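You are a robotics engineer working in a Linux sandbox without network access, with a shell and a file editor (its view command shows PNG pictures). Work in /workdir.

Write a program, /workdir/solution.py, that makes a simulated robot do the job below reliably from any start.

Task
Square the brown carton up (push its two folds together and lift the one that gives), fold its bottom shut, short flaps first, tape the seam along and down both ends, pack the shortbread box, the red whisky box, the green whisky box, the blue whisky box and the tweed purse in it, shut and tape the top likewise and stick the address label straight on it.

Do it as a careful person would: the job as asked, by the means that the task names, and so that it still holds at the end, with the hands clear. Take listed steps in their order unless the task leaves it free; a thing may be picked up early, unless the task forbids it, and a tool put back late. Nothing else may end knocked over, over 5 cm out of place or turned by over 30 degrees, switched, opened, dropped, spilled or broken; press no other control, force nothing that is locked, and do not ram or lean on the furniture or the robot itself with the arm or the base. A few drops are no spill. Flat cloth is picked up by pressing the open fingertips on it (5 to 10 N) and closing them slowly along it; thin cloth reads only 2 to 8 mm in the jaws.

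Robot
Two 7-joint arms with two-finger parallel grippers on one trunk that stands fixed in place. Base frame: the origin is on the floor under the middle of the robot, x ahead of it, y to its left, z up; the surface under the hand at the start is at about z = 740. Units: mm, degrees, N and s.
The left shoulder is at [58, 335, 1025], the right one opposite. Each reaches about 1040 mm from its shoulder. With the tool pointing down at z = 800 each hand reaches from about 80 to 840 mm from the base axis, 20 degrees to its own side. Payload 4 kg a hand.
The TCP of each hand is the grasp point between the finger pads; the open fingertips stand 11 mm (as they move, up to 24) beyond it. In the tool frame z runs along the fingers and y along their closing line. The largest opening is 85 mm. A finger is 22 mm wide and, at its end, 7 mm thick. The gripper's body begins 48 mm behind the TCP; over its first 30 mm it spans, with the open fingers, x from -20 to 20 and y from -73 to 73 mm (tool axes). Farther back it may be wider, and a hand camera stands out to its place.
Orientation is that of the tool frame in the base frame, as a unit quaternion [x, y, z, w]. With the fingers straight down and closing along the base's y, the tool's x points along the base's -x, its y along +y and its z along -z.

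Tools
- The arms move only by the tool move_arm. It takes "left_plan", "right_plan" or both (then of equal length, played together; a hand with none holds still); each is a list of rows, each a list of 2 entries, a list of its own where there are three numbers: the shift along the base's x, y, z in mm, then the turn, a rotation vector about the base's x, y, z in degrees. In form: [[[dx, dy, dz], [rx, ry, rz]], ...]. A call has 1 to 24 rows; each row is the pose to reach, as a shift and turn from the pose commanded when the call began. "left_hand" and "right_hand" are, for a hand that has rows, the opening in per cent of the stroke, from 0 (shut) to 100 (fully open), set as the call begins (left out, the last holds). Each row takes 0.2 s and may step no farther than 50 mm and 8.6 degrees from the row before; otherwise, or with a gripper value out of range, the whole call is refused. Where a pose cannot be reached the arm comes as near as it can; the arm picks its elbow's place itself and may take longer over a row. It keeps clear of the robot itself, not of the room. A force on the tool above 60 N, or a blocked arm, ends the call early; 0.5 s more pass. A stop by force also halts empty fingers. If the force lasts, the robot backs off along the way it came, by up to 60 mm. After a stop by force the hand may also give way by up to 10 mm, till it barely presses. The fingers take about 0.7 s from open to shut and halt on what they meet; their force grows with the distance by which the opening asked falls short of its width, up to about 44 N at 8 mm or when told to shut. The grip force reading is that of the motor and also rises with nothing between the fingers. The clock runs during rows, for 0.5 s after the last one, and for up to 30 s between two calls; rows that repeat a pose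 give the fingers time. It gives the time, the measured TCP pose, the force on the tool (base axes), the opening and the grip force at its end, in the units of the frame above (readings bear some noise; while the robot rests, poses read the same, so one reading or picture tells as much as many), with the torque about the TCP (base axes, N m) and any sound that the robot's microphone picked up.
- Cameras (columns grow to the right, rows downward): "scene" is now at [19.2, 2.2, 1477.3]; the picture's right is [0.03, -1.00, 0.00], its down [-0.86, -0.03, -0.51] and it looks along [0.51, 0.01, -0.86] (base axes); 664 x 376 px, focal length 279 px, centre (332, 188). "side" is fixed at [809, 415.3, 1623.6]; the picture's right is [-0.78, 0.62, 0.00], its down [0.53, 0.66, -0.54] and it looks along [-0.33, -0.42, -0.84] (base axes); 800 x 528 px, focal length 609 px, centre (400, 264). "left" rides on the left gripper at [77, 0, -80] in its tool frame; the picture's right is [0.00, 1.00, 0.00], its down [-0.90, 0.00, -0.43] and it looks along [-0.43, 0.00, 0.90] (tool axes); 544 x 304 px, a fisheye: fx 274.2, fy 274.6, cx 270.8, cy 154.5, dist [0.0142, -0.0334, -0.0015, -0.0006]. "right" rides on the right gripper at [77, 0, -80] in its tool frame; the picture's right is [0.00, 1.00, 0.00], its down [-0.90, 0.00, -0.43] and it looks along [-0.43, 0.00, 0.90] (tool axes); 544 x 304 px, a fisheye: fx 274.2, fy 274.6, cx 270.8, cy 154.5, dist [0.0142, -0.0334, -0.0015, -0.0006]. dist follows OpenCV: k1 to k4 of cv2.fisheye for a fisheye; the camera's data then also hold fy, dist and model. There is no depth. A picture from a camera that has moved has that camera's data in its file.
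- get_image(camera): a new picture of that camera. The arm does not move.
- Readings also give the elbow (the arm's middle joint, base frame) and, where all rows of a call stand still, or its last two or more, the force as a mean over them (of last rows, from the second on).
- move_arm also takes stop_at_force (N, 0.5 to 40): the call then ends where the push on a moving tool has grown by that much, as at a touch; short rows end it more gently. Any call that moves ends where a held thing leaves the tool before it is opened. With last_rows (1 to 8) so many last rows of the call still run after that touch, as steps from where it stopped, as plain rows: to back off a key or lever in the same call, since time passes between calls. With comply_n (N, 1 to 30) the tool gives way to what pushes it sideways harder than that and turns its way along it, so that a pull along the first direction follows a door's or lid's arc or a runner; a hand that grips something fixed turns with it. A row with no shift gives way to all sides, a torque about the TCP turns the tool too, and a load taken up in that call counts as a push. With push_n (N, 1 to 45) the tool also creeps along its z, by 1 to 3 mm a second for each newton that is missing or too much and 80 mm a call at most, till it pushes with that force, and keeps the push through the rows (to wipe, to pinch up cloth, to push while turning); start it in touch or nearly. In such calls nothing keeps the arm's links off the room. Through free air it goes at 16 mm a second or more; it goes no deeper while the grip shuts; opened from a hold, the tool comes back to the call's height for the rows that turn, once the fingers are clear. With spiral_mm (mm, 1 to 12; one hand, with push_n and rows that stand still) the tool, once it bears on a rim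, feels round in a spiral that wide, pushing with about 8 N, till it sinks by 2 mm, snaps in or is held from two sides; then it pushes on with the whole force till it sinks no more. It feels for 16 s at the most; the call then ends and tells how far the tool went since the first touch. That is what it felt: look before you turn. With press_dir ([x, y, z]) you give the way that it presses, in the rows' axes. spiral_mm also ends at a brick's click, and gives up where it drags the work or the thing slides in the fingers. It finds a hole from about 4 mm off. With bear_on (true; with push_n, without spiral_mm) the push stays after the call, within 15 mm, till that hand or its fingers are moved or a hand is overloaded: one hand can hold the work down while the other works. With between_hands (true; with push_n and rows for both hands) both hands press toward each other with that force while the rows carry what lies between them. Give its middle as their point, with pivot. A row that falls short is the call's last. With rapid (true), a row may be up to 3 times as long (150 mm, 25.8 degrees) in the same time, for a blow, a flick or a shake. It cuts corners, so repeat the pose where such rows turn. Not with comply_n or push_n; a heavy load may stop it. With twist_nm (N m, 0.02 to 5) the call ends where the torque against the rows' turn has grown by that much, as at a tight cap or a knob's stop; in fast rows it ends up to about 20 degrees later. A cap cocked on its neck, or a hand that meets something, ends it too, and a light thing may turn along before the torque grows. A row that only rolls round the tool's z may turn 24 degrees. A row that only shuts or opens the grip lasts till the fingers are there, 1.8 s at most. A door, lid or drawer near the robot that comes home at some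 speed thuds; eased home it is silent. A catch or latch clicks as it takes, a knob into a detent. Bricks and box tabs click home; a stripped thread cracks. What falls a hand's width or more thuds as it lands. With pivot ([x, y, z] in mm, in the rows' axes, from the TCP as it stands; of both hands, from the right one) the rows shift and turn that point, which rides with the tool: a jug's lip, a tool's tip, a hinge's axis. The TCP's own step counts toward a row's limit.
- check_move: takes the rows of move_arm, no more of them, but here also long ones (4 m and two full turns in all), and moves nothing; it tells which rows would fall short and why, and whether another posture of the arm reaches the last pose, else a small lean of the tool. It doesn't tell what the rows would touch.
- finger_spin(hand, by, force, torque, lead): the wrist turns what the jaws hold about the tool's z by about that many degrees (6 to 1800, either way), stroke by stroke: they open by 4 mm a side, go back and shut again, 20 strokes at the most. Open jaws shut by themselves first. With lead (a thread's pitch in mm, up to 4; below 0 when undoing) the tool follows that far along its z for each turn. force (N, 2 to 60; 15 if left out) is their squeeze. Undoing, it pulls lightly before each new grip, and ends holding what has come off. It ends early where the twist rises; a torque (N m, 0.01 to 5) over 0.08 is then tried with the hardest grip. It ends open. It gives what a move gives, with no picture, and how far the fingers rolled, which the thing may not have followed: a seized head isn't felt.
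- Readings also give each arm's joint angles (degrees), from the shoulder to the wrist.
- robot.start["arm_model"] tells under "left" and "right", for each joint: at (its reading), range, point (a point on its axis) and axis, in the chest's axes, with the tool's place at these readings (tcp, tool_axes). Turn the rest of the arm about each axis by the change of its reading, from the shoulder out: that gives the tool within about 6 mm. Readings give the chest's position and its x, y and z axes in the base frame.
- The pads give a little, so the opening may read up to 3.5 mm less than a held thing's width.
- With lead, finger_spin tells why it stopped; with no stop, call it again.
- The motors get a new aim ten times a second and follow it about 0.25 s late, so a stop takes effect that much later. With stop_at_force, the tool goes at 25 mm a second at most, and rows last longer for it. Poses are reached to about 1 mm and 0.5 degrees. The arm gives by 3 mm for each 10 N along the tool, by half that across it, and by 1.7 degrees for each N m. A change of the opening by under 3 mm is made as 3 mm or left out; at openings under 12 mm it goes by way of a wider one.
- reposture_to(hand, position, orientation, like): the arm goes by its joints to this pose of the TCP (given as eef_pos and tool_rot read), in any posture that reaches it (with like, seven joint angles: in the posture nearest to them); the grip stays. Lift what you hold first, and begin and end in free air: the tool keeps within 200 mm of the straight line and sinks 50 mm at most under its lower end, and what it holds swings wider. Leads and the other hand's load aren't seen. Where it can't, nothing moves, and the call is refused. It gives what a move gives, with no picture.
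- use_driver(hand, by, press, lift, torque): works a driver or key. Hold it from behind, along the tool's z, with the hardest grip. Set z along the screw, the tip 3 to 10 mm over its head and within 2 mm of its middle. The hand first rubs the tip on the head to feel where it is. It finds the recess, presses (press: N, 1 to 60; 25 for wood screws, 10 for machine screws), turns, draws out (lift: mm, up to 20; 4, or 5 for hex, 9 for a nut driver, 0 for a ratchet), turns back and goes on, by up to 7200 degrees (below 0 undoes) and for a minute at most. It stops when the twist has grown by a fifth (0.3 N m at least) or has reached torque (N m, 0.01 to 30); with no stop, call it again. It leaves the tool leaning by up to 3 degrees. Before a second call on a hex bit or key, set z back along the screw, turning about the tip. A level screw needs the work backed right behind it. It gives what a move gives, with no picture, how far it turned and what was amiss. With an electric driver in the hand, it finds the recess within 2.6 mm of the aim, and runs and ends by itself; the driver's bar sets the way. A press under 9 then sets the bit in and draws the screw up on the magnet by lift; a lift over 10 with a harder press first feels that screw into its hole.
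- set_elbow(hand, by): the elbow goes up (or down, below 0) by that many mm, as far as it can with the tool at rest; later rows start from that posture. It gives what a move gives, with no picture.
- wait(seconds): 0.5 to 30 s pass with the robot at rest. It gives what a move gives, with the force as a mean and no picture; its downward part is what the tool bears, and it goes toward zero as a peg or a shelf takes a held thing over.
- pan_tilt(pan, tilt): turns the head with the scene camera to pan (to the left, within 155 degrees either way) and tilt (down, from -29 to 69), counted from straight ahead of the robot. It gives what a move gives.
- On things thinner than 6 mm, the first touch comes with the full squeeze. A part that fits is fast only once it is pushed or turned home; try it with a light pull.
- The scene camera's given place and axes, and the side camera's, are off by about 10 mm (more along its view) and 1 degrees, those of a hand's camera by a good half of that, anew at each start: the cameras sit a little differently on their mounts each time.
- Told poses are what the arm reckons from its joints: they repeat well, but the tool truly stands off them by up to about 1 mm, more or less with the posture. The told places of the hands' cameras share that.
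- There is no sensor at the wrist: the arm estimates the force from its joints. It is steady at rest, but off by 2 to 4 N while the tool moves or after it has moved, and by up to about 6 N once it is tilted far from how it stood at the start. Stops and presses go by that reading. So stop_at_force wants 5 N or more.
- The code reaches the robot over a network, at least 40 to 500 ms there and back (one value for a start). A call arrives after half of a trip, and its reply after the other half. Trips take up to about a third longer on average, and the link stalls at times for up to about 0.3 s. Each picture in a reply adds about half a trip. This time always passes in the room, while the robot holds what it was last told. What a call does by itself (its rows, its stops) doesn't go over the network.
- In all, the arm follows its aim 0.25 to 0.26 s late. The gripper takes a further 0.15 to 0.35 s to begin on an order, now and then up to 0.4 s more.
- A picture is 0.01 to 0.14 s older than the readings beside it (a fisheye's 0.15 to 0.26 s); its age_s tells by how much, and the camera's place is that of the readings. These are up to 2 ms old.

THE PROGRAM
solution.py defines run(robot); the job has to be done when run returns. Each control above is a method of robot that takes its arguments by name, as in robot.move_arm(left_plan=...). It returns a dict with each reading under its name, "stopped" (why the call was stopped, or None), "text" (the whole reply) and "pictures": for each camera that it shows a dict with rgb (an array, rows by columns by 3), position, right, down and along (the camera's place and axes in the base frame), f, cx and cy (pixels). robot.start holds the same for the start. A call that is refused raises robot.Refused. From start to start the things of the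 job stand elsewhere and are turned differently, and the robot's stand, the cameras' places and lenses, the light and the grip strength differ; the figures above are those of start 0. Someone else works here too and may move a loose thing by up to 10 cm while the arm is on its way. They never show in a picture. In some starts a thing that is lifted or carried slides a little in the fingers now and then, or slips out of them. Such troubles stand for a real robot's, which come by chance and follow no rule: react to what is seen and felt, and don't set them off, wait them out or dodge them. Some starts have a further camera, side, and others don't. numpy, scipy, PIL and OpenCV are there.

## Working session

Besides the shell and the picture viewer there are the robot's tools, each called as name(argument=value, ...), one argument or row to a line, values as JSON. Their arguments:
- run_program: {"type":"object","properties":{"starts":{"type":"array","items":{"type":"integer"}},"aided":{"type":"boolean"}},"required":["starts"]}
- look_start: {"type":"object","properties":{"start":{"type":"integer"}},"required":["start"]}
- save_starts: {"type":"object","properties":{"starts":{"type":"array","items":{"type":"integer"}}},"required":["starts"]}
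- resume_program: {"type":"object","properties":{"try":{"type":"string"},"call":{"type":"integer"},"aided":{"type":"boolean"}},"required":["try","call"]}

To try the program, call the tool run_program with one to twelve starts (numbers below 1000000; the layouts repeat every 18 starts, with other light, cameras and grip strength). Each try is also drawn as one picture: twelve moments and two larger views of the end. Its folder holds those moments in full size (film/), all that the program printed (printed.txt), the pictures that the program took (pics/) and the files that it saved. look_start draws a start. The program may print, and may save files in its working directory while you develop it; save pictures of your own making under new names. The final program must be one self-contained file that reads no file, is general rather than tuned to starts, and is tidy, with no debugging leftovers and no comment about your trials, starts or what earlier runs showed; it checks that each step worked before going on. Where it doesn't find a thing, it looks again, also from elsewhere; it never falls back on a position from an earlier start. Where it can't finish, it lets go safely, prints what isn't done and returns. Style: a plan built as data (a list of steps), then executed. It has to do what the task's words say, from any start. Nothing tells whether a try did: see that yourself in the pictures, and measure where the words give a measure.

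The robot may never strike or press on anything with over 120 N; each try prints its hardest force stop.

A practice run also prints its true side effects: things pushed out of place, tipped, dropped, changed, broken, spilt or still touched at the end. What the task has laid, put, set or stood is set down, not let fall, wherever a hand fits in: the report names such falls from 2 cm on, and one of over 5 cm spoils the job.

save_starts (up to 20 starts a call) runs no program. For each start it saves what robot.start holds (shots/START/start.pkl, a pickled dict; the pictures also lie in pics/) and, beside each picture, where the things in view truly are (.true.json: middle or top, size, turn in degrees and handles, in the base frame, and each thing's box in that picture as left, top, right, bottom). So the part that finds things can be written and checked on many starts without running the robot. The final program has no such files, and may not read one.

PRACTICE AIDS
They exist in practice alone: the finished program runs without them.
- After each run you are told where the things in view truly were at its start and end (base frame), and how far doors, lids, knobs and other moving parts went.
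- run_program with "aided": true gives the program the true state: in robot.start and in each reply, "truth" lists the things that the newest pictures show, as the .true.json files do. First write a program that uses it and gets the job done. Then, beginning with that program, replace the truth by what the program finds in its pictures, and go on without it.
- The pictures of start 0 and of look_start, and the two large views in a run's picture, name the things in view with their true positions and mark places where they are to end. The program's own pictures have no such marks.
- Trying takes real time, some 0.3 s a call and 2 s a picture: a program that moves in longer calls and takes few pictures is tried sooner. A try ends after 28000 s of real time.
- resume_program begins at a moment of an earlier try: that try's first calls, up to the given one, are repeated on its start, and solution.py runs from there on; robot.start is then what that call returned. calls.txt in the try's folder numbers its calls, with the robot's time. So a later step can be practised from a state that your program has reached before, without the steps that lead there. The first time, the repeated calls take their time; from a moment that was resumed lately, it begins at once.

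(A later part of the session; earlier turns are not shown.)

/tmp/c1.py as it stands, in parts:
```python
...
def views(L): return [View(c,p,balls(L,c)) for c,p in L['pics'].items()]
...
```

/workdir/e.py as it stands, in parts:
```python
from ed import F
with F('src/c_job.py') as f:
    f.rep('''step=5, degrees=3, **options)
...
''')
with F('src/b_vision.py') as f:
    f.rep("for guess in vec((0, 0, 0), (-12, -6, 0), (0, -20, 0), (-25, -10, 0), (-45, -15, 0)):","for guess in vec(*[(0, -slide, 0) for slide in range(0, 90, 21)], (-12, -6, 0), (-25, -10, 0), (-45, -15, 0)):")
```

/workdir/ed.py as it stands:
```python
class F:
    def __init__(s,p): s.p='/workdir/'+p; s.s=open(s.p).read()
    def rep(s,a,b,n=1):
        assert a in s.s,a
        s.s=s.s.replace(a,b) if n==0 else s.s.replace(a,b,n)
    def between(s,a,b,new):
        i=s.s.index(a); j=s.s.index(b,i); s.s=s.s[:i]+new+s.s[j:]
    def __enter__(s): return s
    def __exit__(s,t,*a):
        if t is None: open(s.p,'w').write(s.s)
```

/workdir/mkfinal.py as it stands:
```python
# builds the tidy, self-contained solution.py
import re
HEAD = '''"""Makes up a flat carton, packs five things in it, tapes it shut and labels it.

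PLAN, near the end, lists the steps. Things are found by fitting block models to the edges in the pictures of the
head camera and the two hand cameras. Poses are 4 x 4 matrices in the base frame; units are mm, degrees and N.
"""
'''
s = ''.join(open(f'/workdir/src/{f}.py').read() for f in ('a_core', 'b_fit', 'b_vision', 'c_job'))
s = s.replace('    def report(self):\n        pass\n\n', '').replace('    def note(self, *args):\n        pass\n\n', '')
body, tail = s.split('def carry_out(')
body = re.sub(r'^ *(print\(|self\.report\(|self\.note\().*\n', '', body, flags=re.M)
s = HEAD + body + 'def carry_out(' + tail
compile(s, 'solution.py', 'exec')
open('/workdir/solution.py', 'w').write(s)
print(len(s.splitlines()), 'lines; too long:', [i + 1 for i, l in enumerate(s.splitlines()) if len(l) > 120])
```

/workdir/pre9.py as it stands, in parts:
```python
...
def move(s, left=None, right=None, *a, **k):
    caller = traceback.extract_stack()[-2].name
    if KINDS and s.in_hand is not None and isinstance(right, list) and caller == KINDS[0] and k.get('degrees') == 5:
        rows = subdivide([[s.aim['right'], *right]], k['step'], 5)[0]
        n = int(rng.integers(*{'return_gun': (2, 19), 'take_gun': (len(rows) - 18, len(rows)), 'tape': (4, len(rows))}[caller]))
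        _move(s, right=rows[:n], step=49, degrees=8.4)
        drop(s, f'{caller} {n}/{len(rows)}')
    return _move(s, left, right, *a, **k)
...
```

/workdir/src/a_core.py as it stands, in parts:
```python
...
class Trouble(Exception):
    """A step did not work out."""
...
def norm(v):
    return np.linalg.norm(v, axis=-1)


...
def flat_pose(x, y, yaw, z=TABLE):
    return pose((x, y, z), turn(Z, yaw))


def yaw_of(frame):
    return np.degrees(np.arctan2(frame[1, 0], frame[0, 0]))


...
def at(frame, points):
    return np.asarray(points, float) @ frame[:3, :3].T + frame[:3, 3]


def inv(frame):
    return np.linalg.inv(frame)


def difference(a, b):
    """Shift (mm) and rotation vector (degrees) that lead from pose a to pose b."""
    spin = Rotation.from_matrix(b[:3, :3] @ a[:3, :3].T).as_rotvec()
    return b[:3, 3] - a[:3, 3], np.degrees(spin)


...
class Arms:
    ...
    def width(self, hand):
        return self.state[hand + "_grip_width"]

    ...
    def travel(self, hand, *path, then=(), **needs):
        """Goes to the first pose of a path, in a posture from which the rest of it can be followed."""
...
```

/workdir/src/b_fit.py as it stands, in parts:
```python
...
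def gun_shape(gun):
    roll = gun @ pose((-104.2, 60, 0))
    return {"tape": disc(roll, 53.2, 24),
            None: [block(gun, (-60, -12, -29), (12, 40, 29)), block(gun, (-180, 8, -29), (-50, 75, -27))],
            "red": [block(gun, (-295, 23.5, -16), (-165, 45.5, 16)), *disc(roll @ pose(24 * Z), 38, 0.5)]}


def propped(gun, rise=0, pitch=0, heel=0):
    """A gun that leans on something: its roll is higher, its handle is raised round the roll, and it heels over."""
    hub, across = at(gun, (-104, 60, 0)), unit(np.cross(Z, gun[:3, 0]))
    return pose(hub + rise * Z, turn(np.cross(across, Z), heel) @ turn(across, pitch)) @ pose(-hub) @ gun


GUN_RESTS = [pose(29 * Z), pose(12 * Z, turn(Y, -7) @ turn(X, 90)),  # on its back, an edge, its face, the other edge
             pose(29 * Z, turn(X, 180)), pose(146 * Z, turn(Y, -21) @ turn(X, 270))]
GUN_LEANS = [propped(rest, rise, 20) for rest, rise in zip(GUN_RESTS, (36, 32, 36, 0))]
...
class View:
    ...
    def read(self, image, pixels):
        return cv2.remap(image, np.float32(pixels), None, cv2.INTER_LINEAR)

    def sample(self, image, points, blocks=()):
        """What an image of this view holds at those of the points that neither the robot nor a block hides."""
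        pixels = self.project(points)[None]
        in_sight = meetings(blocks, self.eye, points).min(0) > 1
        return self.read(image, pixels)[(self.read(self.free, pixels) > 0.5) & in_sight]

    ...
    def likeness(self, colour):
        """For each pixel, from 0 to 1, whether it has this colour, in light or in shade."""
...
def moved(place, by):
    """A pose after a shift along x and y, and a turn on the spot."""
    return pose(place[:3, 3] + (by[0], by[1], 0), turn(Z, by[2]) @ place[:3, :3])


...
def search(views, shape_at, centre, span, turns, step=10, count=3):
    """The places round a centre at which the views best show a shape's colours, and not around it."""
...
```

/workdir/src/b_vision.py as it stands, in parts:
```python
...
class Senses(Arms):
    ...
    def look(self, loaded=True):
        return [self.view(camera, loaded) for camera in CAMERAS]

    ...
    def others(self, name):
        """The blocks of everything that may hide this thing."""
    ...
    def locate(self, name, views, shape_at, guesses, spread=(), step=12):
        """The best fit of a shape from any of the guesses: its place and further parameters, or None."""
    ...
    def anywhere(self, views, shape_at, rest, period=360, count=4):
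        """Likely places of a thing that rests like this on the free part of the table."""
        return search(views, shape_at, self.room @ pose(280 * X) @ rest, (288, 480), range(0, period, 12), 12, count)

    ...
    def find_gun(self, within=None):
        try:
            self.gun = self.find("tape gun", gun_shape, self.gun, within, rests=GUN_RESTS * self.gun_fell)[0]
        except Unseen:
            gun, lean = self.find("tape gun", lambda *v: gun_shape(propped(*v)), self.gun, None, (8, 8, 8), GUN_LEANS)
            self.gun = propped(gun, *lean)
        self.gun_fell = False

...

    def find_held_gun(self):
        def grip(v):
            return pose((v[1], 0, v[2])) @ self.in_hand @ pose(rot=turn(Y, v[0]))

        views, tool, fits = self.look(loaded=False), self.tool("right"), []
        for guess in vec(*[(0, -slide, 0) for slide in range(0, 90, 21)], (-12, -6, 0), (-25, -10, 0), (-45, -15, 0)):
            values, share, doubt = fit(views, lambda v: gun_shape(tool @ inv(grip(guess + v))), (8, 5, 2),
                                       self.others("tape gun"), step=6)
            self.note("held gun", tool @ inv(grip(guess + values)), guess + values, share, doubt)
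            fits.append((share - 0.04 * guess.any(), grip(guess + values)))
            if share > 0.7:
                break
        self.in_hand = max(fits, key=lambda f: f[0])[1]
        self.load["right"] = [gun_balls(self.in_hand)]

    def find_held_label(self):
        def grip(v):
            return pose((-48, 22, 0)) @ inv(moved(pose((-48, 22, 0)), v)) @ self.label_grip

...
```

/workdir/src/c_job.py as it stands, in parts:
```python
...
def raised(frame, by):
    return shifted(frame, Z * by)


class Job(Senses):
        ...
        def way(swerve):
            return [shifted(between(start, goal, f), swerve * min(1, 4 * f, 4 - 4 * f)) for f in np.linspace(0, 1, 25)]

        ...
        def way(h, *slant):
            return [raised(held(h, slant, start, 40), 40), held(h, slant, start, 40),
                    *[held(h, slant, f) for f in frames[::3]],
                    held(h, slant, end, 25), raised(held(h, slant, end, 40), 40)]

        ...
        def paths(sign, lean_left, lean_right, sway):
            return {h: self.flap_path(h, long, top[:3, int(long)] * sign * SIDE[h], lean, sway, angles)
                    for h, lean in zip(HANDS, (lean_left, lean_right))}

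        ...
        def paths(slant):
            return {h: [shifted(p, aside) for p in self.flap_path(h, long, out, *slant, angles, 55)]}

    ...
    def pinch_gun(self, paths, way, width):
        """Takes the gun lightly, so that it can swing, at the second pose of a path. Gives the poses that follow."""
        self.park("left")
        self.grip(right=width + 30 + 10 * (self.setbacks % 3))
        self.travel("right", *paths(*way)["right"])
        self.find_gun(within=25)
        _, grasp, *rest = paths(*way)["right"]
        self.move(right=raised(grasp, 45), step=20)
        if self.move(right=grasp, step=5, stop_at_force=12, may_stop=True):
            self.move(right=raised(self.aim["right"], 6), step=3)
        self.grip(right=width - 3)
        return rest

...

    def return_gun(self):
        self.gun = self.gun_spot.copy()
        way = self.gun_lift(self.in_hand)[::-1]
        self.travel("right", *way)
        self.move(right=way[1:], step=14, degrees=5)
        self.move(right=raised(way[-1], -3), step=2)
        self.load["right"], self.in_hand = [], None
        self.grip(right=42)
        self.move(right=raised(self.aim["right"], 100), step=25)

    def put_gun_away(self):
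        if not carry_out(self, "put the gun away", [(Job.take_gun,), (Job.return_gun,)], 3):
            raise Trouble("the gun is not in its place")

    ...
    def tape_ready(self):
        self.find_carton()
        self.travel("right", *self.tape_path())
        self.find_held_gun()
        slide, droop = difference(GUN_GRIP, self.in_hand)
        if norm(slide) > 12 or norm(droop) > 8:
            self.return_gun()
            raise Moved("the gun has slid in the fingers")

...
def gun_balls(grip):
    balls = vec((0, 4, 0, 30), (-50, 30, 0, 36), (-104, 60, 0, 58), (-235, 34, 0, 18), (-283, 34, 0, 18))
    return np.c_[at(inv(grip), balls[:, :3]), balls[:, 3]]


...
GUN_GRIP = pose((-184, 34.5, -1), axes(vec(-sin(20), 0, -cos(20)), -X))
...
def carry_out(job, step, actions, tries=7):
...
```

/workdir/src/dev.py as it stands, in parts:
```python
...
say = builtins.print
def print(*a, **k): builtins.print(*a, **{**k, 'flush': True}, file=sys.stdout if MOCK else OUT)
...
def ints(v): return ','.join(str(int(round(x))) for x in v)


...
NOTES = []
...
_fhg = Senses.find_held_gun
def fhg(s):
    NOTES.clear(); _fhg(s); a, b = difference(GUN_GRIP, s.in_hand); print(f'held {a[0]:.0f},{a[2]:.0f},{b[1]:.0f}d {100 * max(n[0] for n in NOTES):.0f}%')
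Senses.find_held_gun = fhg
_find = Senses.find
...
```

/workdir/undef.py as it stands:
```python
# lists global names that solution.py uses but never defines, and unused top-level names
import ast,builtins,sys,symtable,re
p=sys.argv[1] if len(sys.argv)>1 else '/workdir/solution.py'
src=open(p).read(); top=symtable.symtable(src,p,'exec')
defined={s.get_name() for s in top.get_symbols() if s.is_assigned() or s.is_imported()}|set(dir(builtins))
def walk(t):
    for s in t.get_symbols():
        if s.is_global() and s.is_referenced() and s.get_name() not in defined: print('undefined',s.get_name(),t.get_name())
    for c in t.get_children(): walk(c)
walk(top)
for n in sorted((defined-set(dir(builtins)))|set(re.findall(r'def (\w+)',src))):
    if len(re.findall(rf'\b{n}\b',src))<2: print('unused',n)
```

```bash
cd /workdir && python - <<'P'
from ed import F
with F('src/b_vision.py') as f:
    f.rep('''        self.in_hand = max(fits, key=lambda f: f[0])[1]
        self.load["right"] = [gun_balls(self.in_hand)]
''','''        share, self.in_hand = max(fits, key=lambda f: f[0])
        self.load["right"] = [gun_balls(self.in_hand)]
        return share > 0.25
''')
    f.rep('''    def find_held_gun(self):
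''','''    def find_held_gun(self):
        """Finds how the gun sits in the hand, and tells whether it was seen there."""
''')
with F('src/dev.py') as f:
    f.rep("NOTES.clear(); _fhg(s); a, b","NOTES.clear(); r = _fhg(s); a, b")
    f.rep("for n in NOTES):.0f}%')\nSenses.find_held_gun","for n in NOTES):.0f}%'); return r\nSenses.find_held_gun")
with F('src/c_job.py') as f:
    f.rep('''        self.find_held_gun()
        slide, droop = difference(GUN_GRIP, self.in_hand)
        if norm(slide) > 12''','''        seen = self.find_held_gun()
        slide, droop = difference(GUN_GRIP, self.in_hand)
        if not seen or norm(slide) > 12''')
    f.rep('''    def return_gun(self):
''','''    def return_gun(self):
        if self.setbacks:
            self.find_held_gun()
''')
    f.rep('''        self.move(right=way[1:], step=14, degrees=5)
        self.move(right=raised(way[-1], -3), step=2)
        self.load["right"], self.in_hand = [], None
        self.grip(right=42)
        self.move(right=raised(self.aim["right"], 100), step=25)
''','''        stopped = self.move(right=way[1:], step=14, degrees=5, may_stop=self.setbacks > 1)
        if not stopped:
            self.move(right=raised(way[-1], -3), step=2)
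        self.load["right"], self.in_hand, self.gun_fell = [], None, bool(stopped)
        self.grip(right=max(42, self.width("right") + 15))
        self.move(right=raised(self.aim["right"], 100), step=25)
        if stopped:
            raise Trouble(stopped)
''')
    f.rep('(Job.return_gun,)], 3)','(Job.return_gun,)], 5)')
P
cat > t13.py <<'P'
import sys,pickle,time,glob
exec(''.join(open(f'/workdir/src/{f}.py').read() for f in ['a_core','b_fit','b_vision','c_job']))
def load(p):
    L=pickle.load(open(p,'rb'))
    class R:
        start=L['state']
        def get_image(s,camera): d=dict(L['pics'][camera]); d['rgb']=cv2.imdecode(d['rgb'],1); return {'pictures':{camera:d}}
    j=Job(R()); j.__dict__.update(L['job']); j.N=[]; j.note=lambda *a:j.N.append(a); return L,j
for p in sys.argv[1:]:
    L,j=load(p); views=j.look(); sh=lambda *v: gun_shape(propped(*v)); t=time.time()
    print([(t['centre'],t['yaw'],t['tilt']) for t in L['truth'] if 'gun' in t['name']][:1])
    for k,rest in enumerate(GUN_LEANS):
        j.N.clear(); r=j.locate('tape gun',views,sh,j.anywhere([views[0],views[-1]],sh,rest),(8,8,8))
        n=max(j.N,key=lambda n:n[3]); g=propped(n[1],*n[2][3:])
        print(k,r is not None,round(n[3],2),at(g,(-142,51,0)).round(),round(yaw_of(g)),n[2][3:].round(),n[4][:3].round(1))
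    print(time.time()-t)
P
OMP_NUM_THREADS=1 python t13.py runs/091_start131/look_0265.pkl runs/091_start131/look_0308.pkl; grep -ho "held [^ ]* [0-9]*%" runs/0[5-9]*/out.txt | awk '{print $3+0}' | sort -n | head -14 | tr '\n' ' '
```

```text
[]
0 False 0.39 [ 549. -118.  824.] -150 [ 1.  7. -6.] [7.1 7.3 3. ]
1 False 0.47 [555. -95. 834.] -159 [1. 4. 5.] [5.8 3.1 0.9]
2 False 0.4 [ 585. -132.  814.] -127 [-1. -3. -3.] [9.2 2.6 3.5]
3 False 0.65 [ 554. -106.  802.] -158 [-4.  8.  4.] [7.  5.8 1.6]
4 False 0.86 [531. -90. 827.] -136 [-2.  3. -4.] [8.  3.8 3.9]
5 False 0.86 [ 542. -101.  825.] -137 [-3.  1. -2.] [11.1  4.7  4.1]
23.967204570770264
[]
0 False 0.4 [673. -47. 821.] 8 [3. 2. 6.] [2.6 7.2 2.3]
1 False 0.35 [557. -96. 833.] -159 [0. 4. 5.] [5.7 3.2 1. ]
2 False 0.4 [562. -94. 810.] -150 [-7. -1. -2.] [6.5 5.9 3. ]
3 False 0.48 [ 550. -100.  806.] -161 [ 2.  5. -3.] [2.2 5.  2.1]
4 True 0.76 [537. -91. 827.] -136 [-2.  6. 13.] [2.3 2.9 1.8]
5 True 0.73 [537. -91. 828.] -135 [ -2.   7. -15.] [2.9 2.3 1.8]
24.199765920639038
3 7 42 53 57 58 59 59 60 60 61 61 62 62 
```

```bash
cd /workdir && python mk.py stop=tape1 && cat > pre10.py <<'P'
def lab():
    r = job.robot.get_image(camera='scene'); r2 = job.robot.get_image(camera='right')
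    return {t['name'][:3]: (ints(t['centre']), round(t['yaw']), t['tilt']) for t in r.get('truth', []) + r2.get('truth', []) if 'label' in t['name'] or 'gun' in t['name']}
say(lab())
say(carry_out(job, 'ready', [(Job.lay_gun_ready,)], 2), job.robot.n, lab())
P
python - <<'P'
import pickle,json
L=pickle.load(open('runs/091_start131/look_0265.pkl','rb')); pickle.dump(L['job'],open('/workdir/st131.pkl','wb'))
c=json.load(open('dev.json')); c.update(state='/workdir/st131.pkl',call=262,pre='/workdir/pre10.py'); c['from']='tape1'; json.dump(c,open('dev.json','w'))
P
sed -n 259,264p runs/091_start131/calls.txt | tr '\n' '|'
```

```text
259 506.3 s move_arm|260 508.3 s move_arm|261 509.9 s move_arm|262 510.7 s move_arm|263 510.8 s get_image|264 510.9 s get_image|
```

resume_program(
  try="091_start131",
  call=262,
  aided=true,
)

```text
start 131: the program ran to its end; ended at 766 s after 71 calls; force stops 0; side effects: none; picture: runs/092_start131/film.png
truly, at the start (base frame, mm): brown carton middle [451.0, 76.0, 742.0], turned -94.0 degrees; shortbread box middle [559.0, 239.0, 758.0], turned -25.0 degrees; brown carton inside top [407.0, 79.0, 818.0], turned -94.0 degrees; whisky box middle [352.0, 294.0, 758.0], turned -94.0 degrees; whisky box middle [422.0, 289.0, 758.0], turned -92.0 degrees; whisky box middle [638.0, 70.0, 758.0], turned -131.0 degrees; tweed purse middle [674.0, 221.0, 752.0], turned -114.0 degrees; address label middle [675.0, -301.0, 815.0], turned -94.0 degrees; brown carton back wall middle [441.0, -74.0, 751.0], turned to 178.0 degrees (shut 90.0, open 0.0); brown carton back top flap middle [529.0, -80.0, 751.0], turned to 0.0 degrees (shut 90.0, open 0.0); brown carton right wall middle [438.0, -109.0, 744.0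], turned to 2.0 degrees (shut 90.0, open 0.0); red connector middle [448.0, 426.0, 748.0], turned 176.0 degrees; blue connector middle [498.0, 423.0, 748.0], turned 176.0 degrees; white connector middle [398.0, 430.0, 748.0], turned 176.0 degrees; brown carton back bottom flap middle [352.0, -67.0, 751.0], turned to 0.0 degrees (shut 90.0, open 0.0); brown carton right bottom flap middle [354.0, -103.0, 744.0], turned to -0.0 degrees (shut 90.0, open 0.0)
truly, at the end (base frame, mm): brown carton middle [419.0, 115.0, 866.0], turned -164.0 degrees; shortbread box middle [563.0, 247.0, 758.0], turned -23.0 degrees; brown carton inside top [441.0, 42.0, 911.0], turned -164.0 degrees; whisky box middle [352.0, 294.0, 758.0], turned -94.0 degrees; whisky box middle [422.0, 289.0, 758.0], turned -92.0 degrees; whisky box middle [638.0, 70.0, 758.0], turned -131.0 degrees; tweed purse middle [674.0, 221.0, 752.0], turned -114.0 degrees; address label middle [675.0, -301.0, 815.0], turned -94.0 degrees; oak stave middle [453.0, -405.0, 815.0], turned -4.0 degrees; oak stave middle [451.0, -442.0, 815.0], turned -4.0 degrees; oak stave middle [448.0, -479.0, 815.0], turned -4.0 degrees; oak stave middle [446.0, -516.0, 815.0], turned -4.0 degrees; oak stave middle [517.0, -409.0, 815.0], turned -4.0 degrees; oak stave middle [443.0, -552.0, 815.0], turned -4.0 degrees; oak stave middle [515.0, -446.0, 815.0], turned -4.0 degrees; oak stave middle [512.0, -483.0, 815.0], turned -4.0 degrees
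truly, parts that move: brown carton back wall turns from 90 (shut) to 0 (open) degrees: 178 at the start, 46.5 to 178 on the way, 92.5 at the end; brown carton back top flap turns from 90 (shut) to 0 (open) degrees: 0 at the start, -0.1 to 1.6 on the way, 1.3 at the end; brown carton right wall turns from 90 (shut) to 0 (open) degrees: 2 at the start, 2 to 133.5 on the way, 87.5 at the end; brown carton back bottom flap turns from 90 (shut) to 0 (open) degrees: 0 at the start, 0 to 88.2 on the way, 51.4 at the end; brown carton right bottom flap turns from 90 (shut) to 0 (open) degrees: -0 at the start, -0 to 148.3 on the way, 89.9 at the end; brown carton front bottom flap turns from 90 (shut) to 0 (open) degrees: 0 at the start, -0.2 to 85.4 on the way, 49.5 at the end; brown carton left bottom flap turns from 90 (shut) to 0 (open) degrees: 0 at the start, 0 to 149.5 on the way, 90.7 at the end; brown carton left wall turns from 90 (shut) to 0 (open) degrees: 2 at the start, 2 to 133.5 on the way, 87.4 at the end
{'add': ('675,-301,815', -94, 0)}
True 331 {'add': ('675,-301,815', -94, 0)}
```

```bash
cd /workdir && cat > t14.py <<'P'
import re,glob,pickle,sys,numpy as np
for d in sum((sorted(glob.glob(f'runs/{r}_start*')) for r in sys.argv[1:]),[]):
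    L=[l for l in open(d+'/log.txt') if l[0].isdigit()]
    R={int(l.split()[0]):l for l in L}
    for p in sorted(glob.glob(d+'/look_*.pkl')):
        n=int(p[-8:-4])
        if n+1 not in R or n+4 not in R: continue
        K=pickle.load(open(p,'rb'))
        if K['tag'][0]!='find_gun' or K['state']['right_grip_width']<50 or K['state']['right_eef_pos'][2]>1060 or 'r330' in R[n+1]: continue
        g=K['job']['gun']; from scipy.spatial.transform import Rotation as Ro
        T=Ro.from_quat(K['state']['right_tool_rot']).as_matrix()
        o=[]
        for k in range(n+2,n+11):
            if k not in R: break
            f=R[k].split(); s=re.search(r'row (\d+)[^:]*: the (\w+)',R[k])
            o.append(f"{f[6][1:]}/{f[5].split(',')[-1]}"+(f"({s[1]}{s[2][0]})" if s else ''))
        print(d[-3:],n,'up',np.round(g[2,:3],1),'lean',round(np.degrees(np.arcsin(T[2,1]))),'tilt',round(np.degrees(np.arcsin(T[2,0]))),' '.join(o))
P
python t14.py 091 092 | sed 's/  */ /g'
```

```text
(no output)
```

```bash
cd /workdir && sed -i "s/K\['tag'\]\[0\]!='find_gun' or /K['state']['right_grip_width']>84 or K['job']['gun'] is None or n<220 or /" t14.py && python t14.py 091 092 | sed 's/  */ /g'
```

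```text
121 244 up [ 0. 0. -1.] lean 0 tilt 0 64/2 21/2 21/11 46/0 46/-1 46/-1
121 273 up [ 0. 0. -1.] lean 12 tilt 24 62/0 22/4 22/-6 22/-5 22/-4(10f) 22/1 22/10 44/1 44/-1
122 274 up [ 0.4 -0.9 -0. ] lean -24 tilt 23 72/4 43/2 29/1(11h) 29/3 29/3 29/3 29/3 29/1 29/0
122 296 up [0.1 1. 0. ] lean -24 tilt 23 72/3 41/5 34/-3 34/-2 34/0 34/2(11f) 34/-1(19h) 34/-3 54/2
124 249 up [0. 0. 1.] lean -16 tilt 36 66/8 22/8 22/12 46/-2 46/-2 46/-1
124 266 up [0. 0. 1.] lean 0 tilt 0 64/0 21/2 21/12 46/-2 46/0 46/-1
124 283 up [0. 0. 1.] lean 0 tilt 25 62/0 22/0 22/-6 22/-4 22/-5 22/-4(8f) 22/0 22/-2 44/0
126 236 up [0. 0. 1.] lean -24 tilt 0 62/2 34/2 22/-6 22/-5 22/-3 22/-2(8f) 22/-1 22/6 44/1
126 347 up [0. 0. 1.] lean 12 tilt 24 62/2 22/4 22/-4 22/-4 22/-2(11f) 22/-1 22/-2 44/-1 44/-3
126 387 up [0. 0. 1.] lean 12 tilt 24 52/1 22/2 22/-6 22/-3 22/-2(7f) 22/-1 22/0 44/0 44/0
127 255 up [0.1 1. 0. ] lean -24 tilt 23 72/1 40/5 34/-6 34/-4 34/0(10f) 34/-2 34/-1 54/-4 54/-2
127 276 up [ 0. 0. -1.] lean -12 tilt 24 62/2 22/4 22/-6 18/-1(6h) 18/0 18/0 18/0 18/-1 44/-1
127 420 up [0. 0. 1.] lean 12 tilt 24 52/-1 22/-2 20/-2(14h) 20/-1 20/2 20/1 20/-1 20/-1 44/-1
127 440 up [0.1 1. 0. ] lean 0 tilt 25 62/0 34/-1 34/-6 34/-4 34/-4 34/-2(16f) 34/1 34/1 54/-1
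128 318 up [ 0.4 -0.9 -0. ] lean 0 tilt 25 72/1 34/1 34/-5 34/-4 34/-5 34/-1(15f) 34/1 34/1 54/0
128 791 up [0. 0. 1.] lean -16 tilt 36 74/5 21/7 22/12 22/12 46/2 46/-2 46/0
128 807 up [0. 0. 1.] lean -24 tilt 22 72/-1 22/0 22/-5 22/-4 22/-4 22/-3(10f) 18/-2(11h) 18/0 44/1
128 829 up [ 0. 0. -1.] lean 24 tilt 23 72/0 41/5 22/-5 19/1(12h) 19/-1 19/1 19/1 19/1 44/1
136 304 up [ 0.4 -0.9 -0. ] lean -24 tilt 0 82/2 44/3 34/-3 34/-3 34/-4 34/-1(14f) 34/2 34/0 54/-1
131 275 up [ 0. 0. -1.] lean 24 tilt 0 52/2 29/8 22/-1 22/-2 22/-1 22/1(19f) 17/2(13h) 20/3 44/4
131 297 up [ 0.4 -0.9 -0. ] lean 0 tilt 0 83/2 56/6 56/7 76/2 76/2 76/2
131 314 up [ 0.4 -0.9 -0. ] lean 0 tilt 42 62/1(9f) 62/1 34/1 34/-2 34/-2 34/1(13f) 34/2 34/2 54/0
```

```bash
cd /workdir && python - <<'P'
from ed import F
with F('src/c_job.py') as f:
    f.rep('''        self.travel("right", *paths(*way)["right"])
        self.find_gun(within=25)
''','''        self.travel("right", *paths(*way)["right"])
        self.gun_fell = True  # from close by it is plainer which side is up
        self.find_gun(within=25)
''')
P
cat > t15.py <<'P'
exec(open('/workdir/t13.py').read().split('for p in sys.argv')[0])
for a in sys.argv[1:]:
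    s,n=a.split('.'); L,j=load(glob.glob(f'runs/09[12]_start{s}/look_{int(n):04d}.pkl')[-1]); t=time.time(); up=j.gun[2,:3].round(1); j.gun_fell=True; j.missed=False
    try: j.find_gun(25); r='same'
    except Moved: r='MOVED'
    best={}
    for n in j.N: k=tuple(n[1][2,:3].round()[1:].astype(int).tolist()); best[k]=max(best.get(k,(0,0)),(round(n[3]*100),round(n[4][:3].max())))
    print(a,r,up,j.gun[2,:3].round(1),list(best.values()),[(t['centre'][2],t['tilt']) for t in L['truth'] if 'gun' in t['name']][:1],round(time.time()-t),flush=True)
P
export OMP_NUM_THREADS=1; python t15.py 122.296 122.274 127.255 127.440 128.318 136.304 131.275 131.314 & python t15.py 121.244 121.273 126.347 126.387 127.276 127.420 128.829 128.807; wait
```

```text
121.244 same [ 0.  0. -1.] [ 0.  0. -1.] [(61, 3), (10, 15), (19, 17), (24, 6)] [(767.0, 176)] 17
122.296 same [0.1 1.  0. ] [0.1 1.  0. ] [(68, 3), (31, 11), (48, 4), (57, 3)] [(789.0, 90)] 17
122.274 same [ 0.4 -0.9 -0. ] [ 0.4 -0.9 -0. ] [(77, 3)] [(789.0, 90)] 16
121.273 same [ 0.  0. -1.] [ 0.  0. -1.] [(57, 4), (29, 6), (34, 5), (46, 7)] [(767.0, 176)] 18
127.255 MOVED [0.1 1.  0. ] [ 0.4 -0.9 -0. ] [(65, 3), (26, 4), (44, 6), (80, 3)] [(789.0, 90)] 17
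126.347 MOVED [0. 0. 1.] [ 0.  0. -1.] [(49, 3), (24, 7), (70, 5), (37, 3)] [(769.0, 0)] 16
127.440 MOVED [0.1 1.  0. ] [ 0.4 -0.9 -0. ] [(73, 3), (44, 3), (47, 3), (81, 4)] [(786.0, 90)] 17
126.387 same [0. 0. 1.] [0. 0. 1.] [(58, 3), (39, 4), (43, 17), (45, 4)] [(769.0, 0)] 17
128.318 same [ 0.4 -0.9 -0. ] [ 0.4 -0.9 -0. ] [(80, 3)] [(789.0, 90)] 14
127.276 same [ 0.  0. -1.] [ 0.  0. -1.] [(72, 3), (10, 14), (38, 5), (26, 6)] [(767.0, 176)] 17
136.304 same [ 0.4 -0.9 -0. ] [ 0.4 -0.9 -0. ] [(88, 2)] [(789.0, 90)] 15
127.420 same [0. 0. 1.] [0. 0. 1.] [(58, 3), (38, 4), (39, 16), (48, 4)] [(769.0, 0)] 17
131.275 same [ 0.  0. -1.] [ 0.  0. -1.] [(75, 4), (27, 4), (36, 4), (42, 3)] [(767.0, 176)] 18
128.829 same [ 0.  0. -1.] [ 0.  0. -1.] [(70, 4), (32, 6), (40, 3), (37, 9)] [(767.0, 176)] 18
131.314 same [ 0.4 -0.9 -0. ] [ 0.4 -0.9 -0. ] [(68, 4), (44, 7), (65, 3), (46, 6)] [(789.0, 90)] 17
128.807 same [0. 0. 1.] [0. 0. 1.] [(81, 2)] [(769.0, 0)] 15
```

```bash
cd /workdir && grep -n "def sample" -A18 src/b_fit.py | grep -v "^[0-9]*-$"; grep -n "def shows_colour" -A5 src/b_vision.py; grep -n "def locate" -A12 src/b_vision.py | tail -7
```

```text
143:    def sample(self, image, points, blocks=()):
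144-        """What an image of this view holds at those of the points that neither the robot nor a block hides."""
145-        pixels = self.project(points)[None]
146-        in_sight = meetings(blocks, self.eye, points).min(0) > 1
147-        return self.read(image, pixels)[(self.read(self.free, pixels) > 0.5) & in_sight]
149-    def hues(self):
150-        return 100 * (self.rgb[..., ::2] - self.rgb[..., 1:2]) / (self.rgb @ np.ones((3, 1), np.float32) + 40)
152-    def likeness(self, colour):
153-        """For each pixel, from 0 to 1, whether it has this colour, in light or in shade."""
154-        if colour not in self.maps:
155-            pale, deep, tolerance = (np.float32(v) for v in COLOURS[colour])
156-            light, hue = self.rgb @ np.ones(3, np.float32), self.hues() - pale
157-            hue -= np.clip(hue @ (deep - pale) / norm(deep - pale) ** 2, 0, 1)[..., None] * (deep - pale)
158-            bright = np.clip((light - 380) / 100 if colour == "white" else light / 40, 0, 1)
159-            self.maps[colour] = bright / (1 + ((hue[..., 0] ** 2 + hue[..., 1] ** 2) / tolerance ** 2) ** 2)
160-        return self.maps[colour]
306:    def shows_colour(self, colour, points):
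307-        """The share of these points at which the cameras see a colour."""
308-        walls = blocks_of(self.carton_at(self.carton))
309-        share = np.r_[0, *[v.sample(v.likeness(colour), points, walls) for v in self.look()]].mean()
310-        print(colour, round(100 * share))
311-        return share
85-            values, share, doubt = fit(views, lambda v: shape_at(moved(guess, v), *v[3:]), (20, 20, 10, *spread),
86-                                       self.others(name), step=step)
87-            self.note(name, moved(guess, values), values, share, doubt)
88-            if share > least and doubt[:3].max() < 5:
89-                best, least = (moved(guess, values), values[3:]), share + 0.05
90-        return best
91-
```

```bash
cd /workdir && cat > t15.py <<'P'
exec(open('/workdir/t13.py').read().split('for p in sys.argv')[0])
def sh(j,views,g,colour,pts,own):
    return round(100*np.r_[0,*[v.sample(v.likeness(colour),at(g,pts),j.others('tape gun')+own) for v in views]].mean())
for a in sys.argv[1:]:
    s,n=a.split('.'); L,j=load(glob.glob(f'runs/09[12]_start{s}/look_{int(n):04d}.pkl')[-1]); j.gun_fell=True; j.missed=False; views=j.look()
    old=j.gun.copy(); G=[]
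    for rest in GUN_RESTS:
        g=flat_pose(0,0,yaw_of(old))@rest; g[:2,3]+=(at(old,(-200,40,0))-at(g,(-200,40,0)))[:2]; G.append(g)
    o=[]
    for g in G:
        j.N.clear(); j.locate('tape gun',views,gun_shape,[g]); n=j.N[0]; g=n[1]; S=gun_shape(g)
        o.append(f"{round(100*n[3])}/{round(n[4][:3].max())}:{sh(j,views,g,'table',list(product((-5,5),(-5,5),(-15,0,15))),S['tape']+S['red'])}")
    print(a,' '.join(o),[(t['centre'][2],t['tilt']) for t in L['truth'] if 'gun' in t['name']][:1],flush=True)
P
export OMP_NUM_THREADS=1; python t15.py 122.296 122.290 122.274 127.255 127.440 127.435 128.318 136.304 131.275 131.314 & python t15.py 121.244 121.273 126.347 126.387 127.276 127.420 128.829 128.807; wait
```

```text
122.296 20/4:26 65/3:76 33/4:92 55/3:0 [(789.0, 90)]
121.244 8/15:96 23/5:95 59/3:0 13/7:33 [(767.0, 176)]
122.290 0/20:96 3/17:95 0/20:96 1/17:96 []
121.273 30/4:92 24/4:83 56/4:1 35/5:63 [(767.0, 176)]
122.274 32/4:73 62/3:92 41/4:92 77/3:0 [(789.0, 90)]
126.347 49/3:1 22/5:0 39/4:0 37/3:50 [(769.0, 0)]
126.387 58/3:3 40/3:9 31/4:87 45/4:92 [(769.0, 0)]
127.255 28/5:77 62/3:92 34/5:92 80/3:0 [(789.0, 90)]
127.440 43/3:28 70/2:0 47/3:33 82/4:75 [(786.0, 90)]
127.276 32/5:92 44/4:24 72/3:3 41/3:92 [(767.0, 176)]
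127.420 55/3:2 38/4:22 44/3:0 51/4:80 [(769.0, 0)]
127.435 5/12:0 8/10:25 3/18:48 1/20:61 []
128.318 41/3:50 50/3:49 38/3:0 80/3:1 [(789.0, 90)]
128.829 25/4:75 17/3:85 70/4:6 33/4:91 [(767.0, 176)]
136.304 19/5:92 56/2:84 33/5:96 88/2:0 [(789.0, 90)]
128.807 81/2:2 24/4:88 45/4:92 35/4:48 [(769.0, 0)]
131.275 24/4:81 34/3:74 61/3:2 30/5:13 [(767.0, 176)]
131.314 46/7:49 62/3:2 44/7:0 68/4:0 [(789.0, 90)]
```

```bash
cd /workdir && python - <<'P'
from ed import F
with F('src/b_vision.py') as f:
    f.rep('''            if share > least and doubt[:3].max() < 5:
                best, least = (moved(guess, values), values[3:]), share + 0.05
        return best
''','''            place = moved(guess, values)
            if name == "tape gun" and self.gun_fell and self.roller_missing(views, shape_at(place, *values[3:])):
                continue
            if share > least and doubt[:3].max() < 5:
                best, least = (place, values[3:]), share + 0.05
        return best

    def roller_missing(self, views, gun):
        """Whether bare table shows where a gun's shape has its roller, as it does if the wrong side is taken for up."""
        points = at(inv(gun[None][0][0]), list(product((19, 29), (-19, -9), (-15, 0, 15))))
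        blocks = self.others("tape gun") + gun["tape"] + gun["red"]
        return np.r_[0, *[v.sample(v.likeness("table"), points, blocks) for v in views]].mean() > 0.45
''')
P
cat > t15.py <<'P'
exec(open('/workdir/t13.py').read().split('for p in sys.argv')[0])
for a in sys.argv[1:]:
    s,n=a.split('.'); L,j=load(glob.glob(f'runs/09[12]_start{s}/look_{int(n):04d}.pkl')[-1]); t=time.time(); k=lambda g:int(np.argmax([g[2,:3]@r[2,:3] for r in GUN_RESTS])); up=k(j.gun); j.gun_fell=True; j.missed=False
    try: j.find_gun(25); r='same'
    except Moved: r='MISSED' if j.missed else 'MOVED'
    print(a,r,up,k(j.gun),[(t['centre'][2],t['tilt']) for t in L['truth'] if 'gun' in t['name']][:1],end=' | ',flush=True)
P
export OMP_NUM_THREADS=1; python t15.py 122.296 122.290 122.274 127.255 127.248 127.435 127.440 131.314 122.246 122.268 > /tmp/1 & python t15.py 121.244 121.237 121.273 126.347 126.325 126.387 127.276 127.420 126.226 128.829; wait; cat /tmp/1
```

```text
121.244 same 2 2 [(767.0, 176)] | 121.237 MOVED 0 2 [] | 121.273 same 2 2 [(767.0, 176)] | 126.347 MOVED 0 2 [(769.0, 0)] | 126.325 MOVED 0 0 [] | 126.387 same 0 0 [(769.0, 0)] | 127.276 same 2 2 [(767.0, 176)] | 127.420 same 0 0 [(769.0, 0)] | 126.226 MOVED 0 0 [] | 128.829 same 2 2 [(767.0, 176)] | 122.296 MOVED 1 3 [(789.0, 90)] | 122.290 MOVED 0 3 [] | 122.274 same 3 3 [(789.0, 90)] | 127.255 MOVED 1 3 [(789.0, 90)] | 127.248 MOVED 0 3 [] | 127.435 MOVED 0 1 [] | 127.440 same 1 1 [(786.0, 90)] | 131.314 same 3 3 [(789.0, 90)] | 122.246 MOVED 0 3 [] | 122.268 MOVED 3 3 [] | 
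```

```bash
cd /workdir && python mkfinal.py && python undef.py | grep -v LOG; cp solution.py final_093.py; wc solution.py; diff final_089.py final_093.py | wc -l
```

```text
1978 lines; too long: []
undefined self top
unused run
  1978  12628 102250 solution.py
118
```

```bash
cd /workdir && diff final_089.py final_093.py
```

```text
499,502c499,502
< def propped(gun, rise=0, pitch=0):
<     """A gun that leans on something: its roll is higher, and its handle is raised round the roll."""
<     hub = at(gun, (-104, 60, 0))
<     return pose(hub + rise * Z, turn(unit(np.cross(Z, gun[:3, 0])), pitch)) @ pose(-hub) @ gun
---
> def propped(gun, rise=0, pitch=0, heel=0):
>     """A gun that leans on something: its roll is higher, its handle is raised round the roll, and it heels over."""
>     hub, across = at(gun, (-104, 60, 0)), unit(np.cross(Z, gun[:3, 0]))
>     return pose(hub + rise * Z, turn(np.cross(across, Z), heel) @ turn(across, pitch)) @ pose(-hub) @ gun
507a508
> GUN_LEANS += [propped(GUN_RESTS[3], 2, 68, heel) for heel in (-16, 16)]  # on its roll and its head
820a822,824
>             place = moved(guess, values)
>             if name == "tape gun" and self.gun_fell and self.roller_missing(views, shape_at(place, *values[3:])):
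>                 continue
822c826
<                 best, least = (moved(guess, values), values[3:]), share + 0.05
---
>                 best, least = (place, values[3:]), share + 0.05
824a829,834
>     def roller_missing(self, views, gun):
>         """Whether bare table shows where a gun's shape has its roller, as it does if the wrong side is taken for up."""
>         points = at(inv(gun[None][0][0]), list(product((19, 29), (-19, -9), (-15, 0, 15))))
>         blocks = self.others("tape gun") + gun["tape"] + gun["red"]
>         return np.r_[0, *[v.sample(v.likeness("table"), points, blocks) for v in views]].mean() > 0.45
> 
862c872
<             gun, lean = self.find("tape gun", lambda *v: gun_shape(propped(*v)), self.gun, None, (8, 8), GUN_LEANS)
---
>             gun, lean = self.find("tape gun", lambda *v: gun_shape(propped(*v)), self.gun, None, (8, 8, 8), GUN_LEANS)
877a888
>         """Finds how the gun sits in the hand, and tells whether it was seen there."""
888c899
<         self.in_hand = max(fits, key=lambda f: f[0])[1]
---
>         share, self.in_hand = max(fits, key=lambda f: f[0])
889a901
>         return share > 0.25
1424a1437,1438
>         if self.setbacks and self.in_hand is None:
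>             self.lay_gun_ready()
1446c1460
<         nearer = X * max(0, at(inv(self.room), end + 140 * ahead)[0] - 290)
---
>         nearer = X * max(0, at(inv(stage), end + 140 * ahead)[0] + 10)
1460a1475
>         self.gun_fell = True  # from close by it is plainer which side is up
1468a1484,1487
>     def beside_label(self, points):
>         """How far points lie from under the label, which would be bent by a thing that is lifted from there."""
>         return distance_to([block(self.label, (-57, -38, -300), (57, 38, 300))], points).min()
> 
1470,1471c1489,1490
<         """Draws the gun by its roll to where its handle has more room, unless that is more awkward than limit."""
<         blocks = self.fixed_blocks()[1:] + self.carton_blocks() + self.others("tape gun")
---
>         """Draws the gun by its roll to where it has more room, unless that is more awkward than limit."""
>         blocks = self.fixed_blocks()[1:] + self.carton_blocks() + self.label_blocks() + self.others("tape gun")
1478a1498
>             room += 2 * min(50, self.beside_label(rim + by))
1488c1508
<         if norm(shift) < 50 or self.awkwardness(paths(*way), self.carton_blocks()) > limit:
---
>         if norm(shift) < 35 or self.awkwardness(paths(*way), self.carton_blocks()) > limit:
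1504a1525
>         cost += 400 * (self.beside_label(rims(gun_blocks(self.gun))) < 20)
1519,1522c1540,1541
<     def take_gun(self):
<         if self.load["right"]:
<             return
<         for _ in range(4):
---
>     def lay_gun_ready(self):
>         for _ in range(5):
1526c1545
<                 break
---
>                 return
1528,1529c1547,1552
<         else:
<             raise Trouble("the gun does not lie ready")
---
>         raise Trouble("the gun does not lie ready")
> 
>     def take_gun(self):
>         if self.load["right"]:
>             return
>         self.lay_gun_ready()
1554a1578,1579
>         if self.setbacks:
>             self.find_held_gun()
1558,1561c1583,1587
<         self.move(right=way[1:], step=14, degrees=5)
<         self.move(right=raised(way[-1], -3), step=2)
<         self.load["right"], self.in_hand = [], None
<         self.grip(right=42)
---
>         stopped = self.move(right=way[1:], step=14, degrees=5, may_stop=self.setbacks > 1)
>         if not stopped:
>             self.move(right=raised(way[-1], -3), step=2)
>         self.load["right"], self.in_hand, self.gun_fell = [], None, bool(stopped)
>         self.grip(right=max(42, self.width("right") + 15))
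1562a1589,1590
>         if stopped:
>             raise Trouble(stopped)
1565c1593
<         if not carry_out(self, "put the gun away", [(Job.take_gun,), (Job.return_gun,)], 3):
---
>         if not carry_out(self, "put the gun away", [(Job.take_gun,), (Job.return_gun,)], 5):
1616c1644
<         self.find_held_gun()
---
>         seen = self.find_held_gun()
1618c1646
<         if norm(slide) > 12 or norm(droop) > 8:
---
>         if not seen or norm(slide) > 12 or norm(droop) > 8:
```

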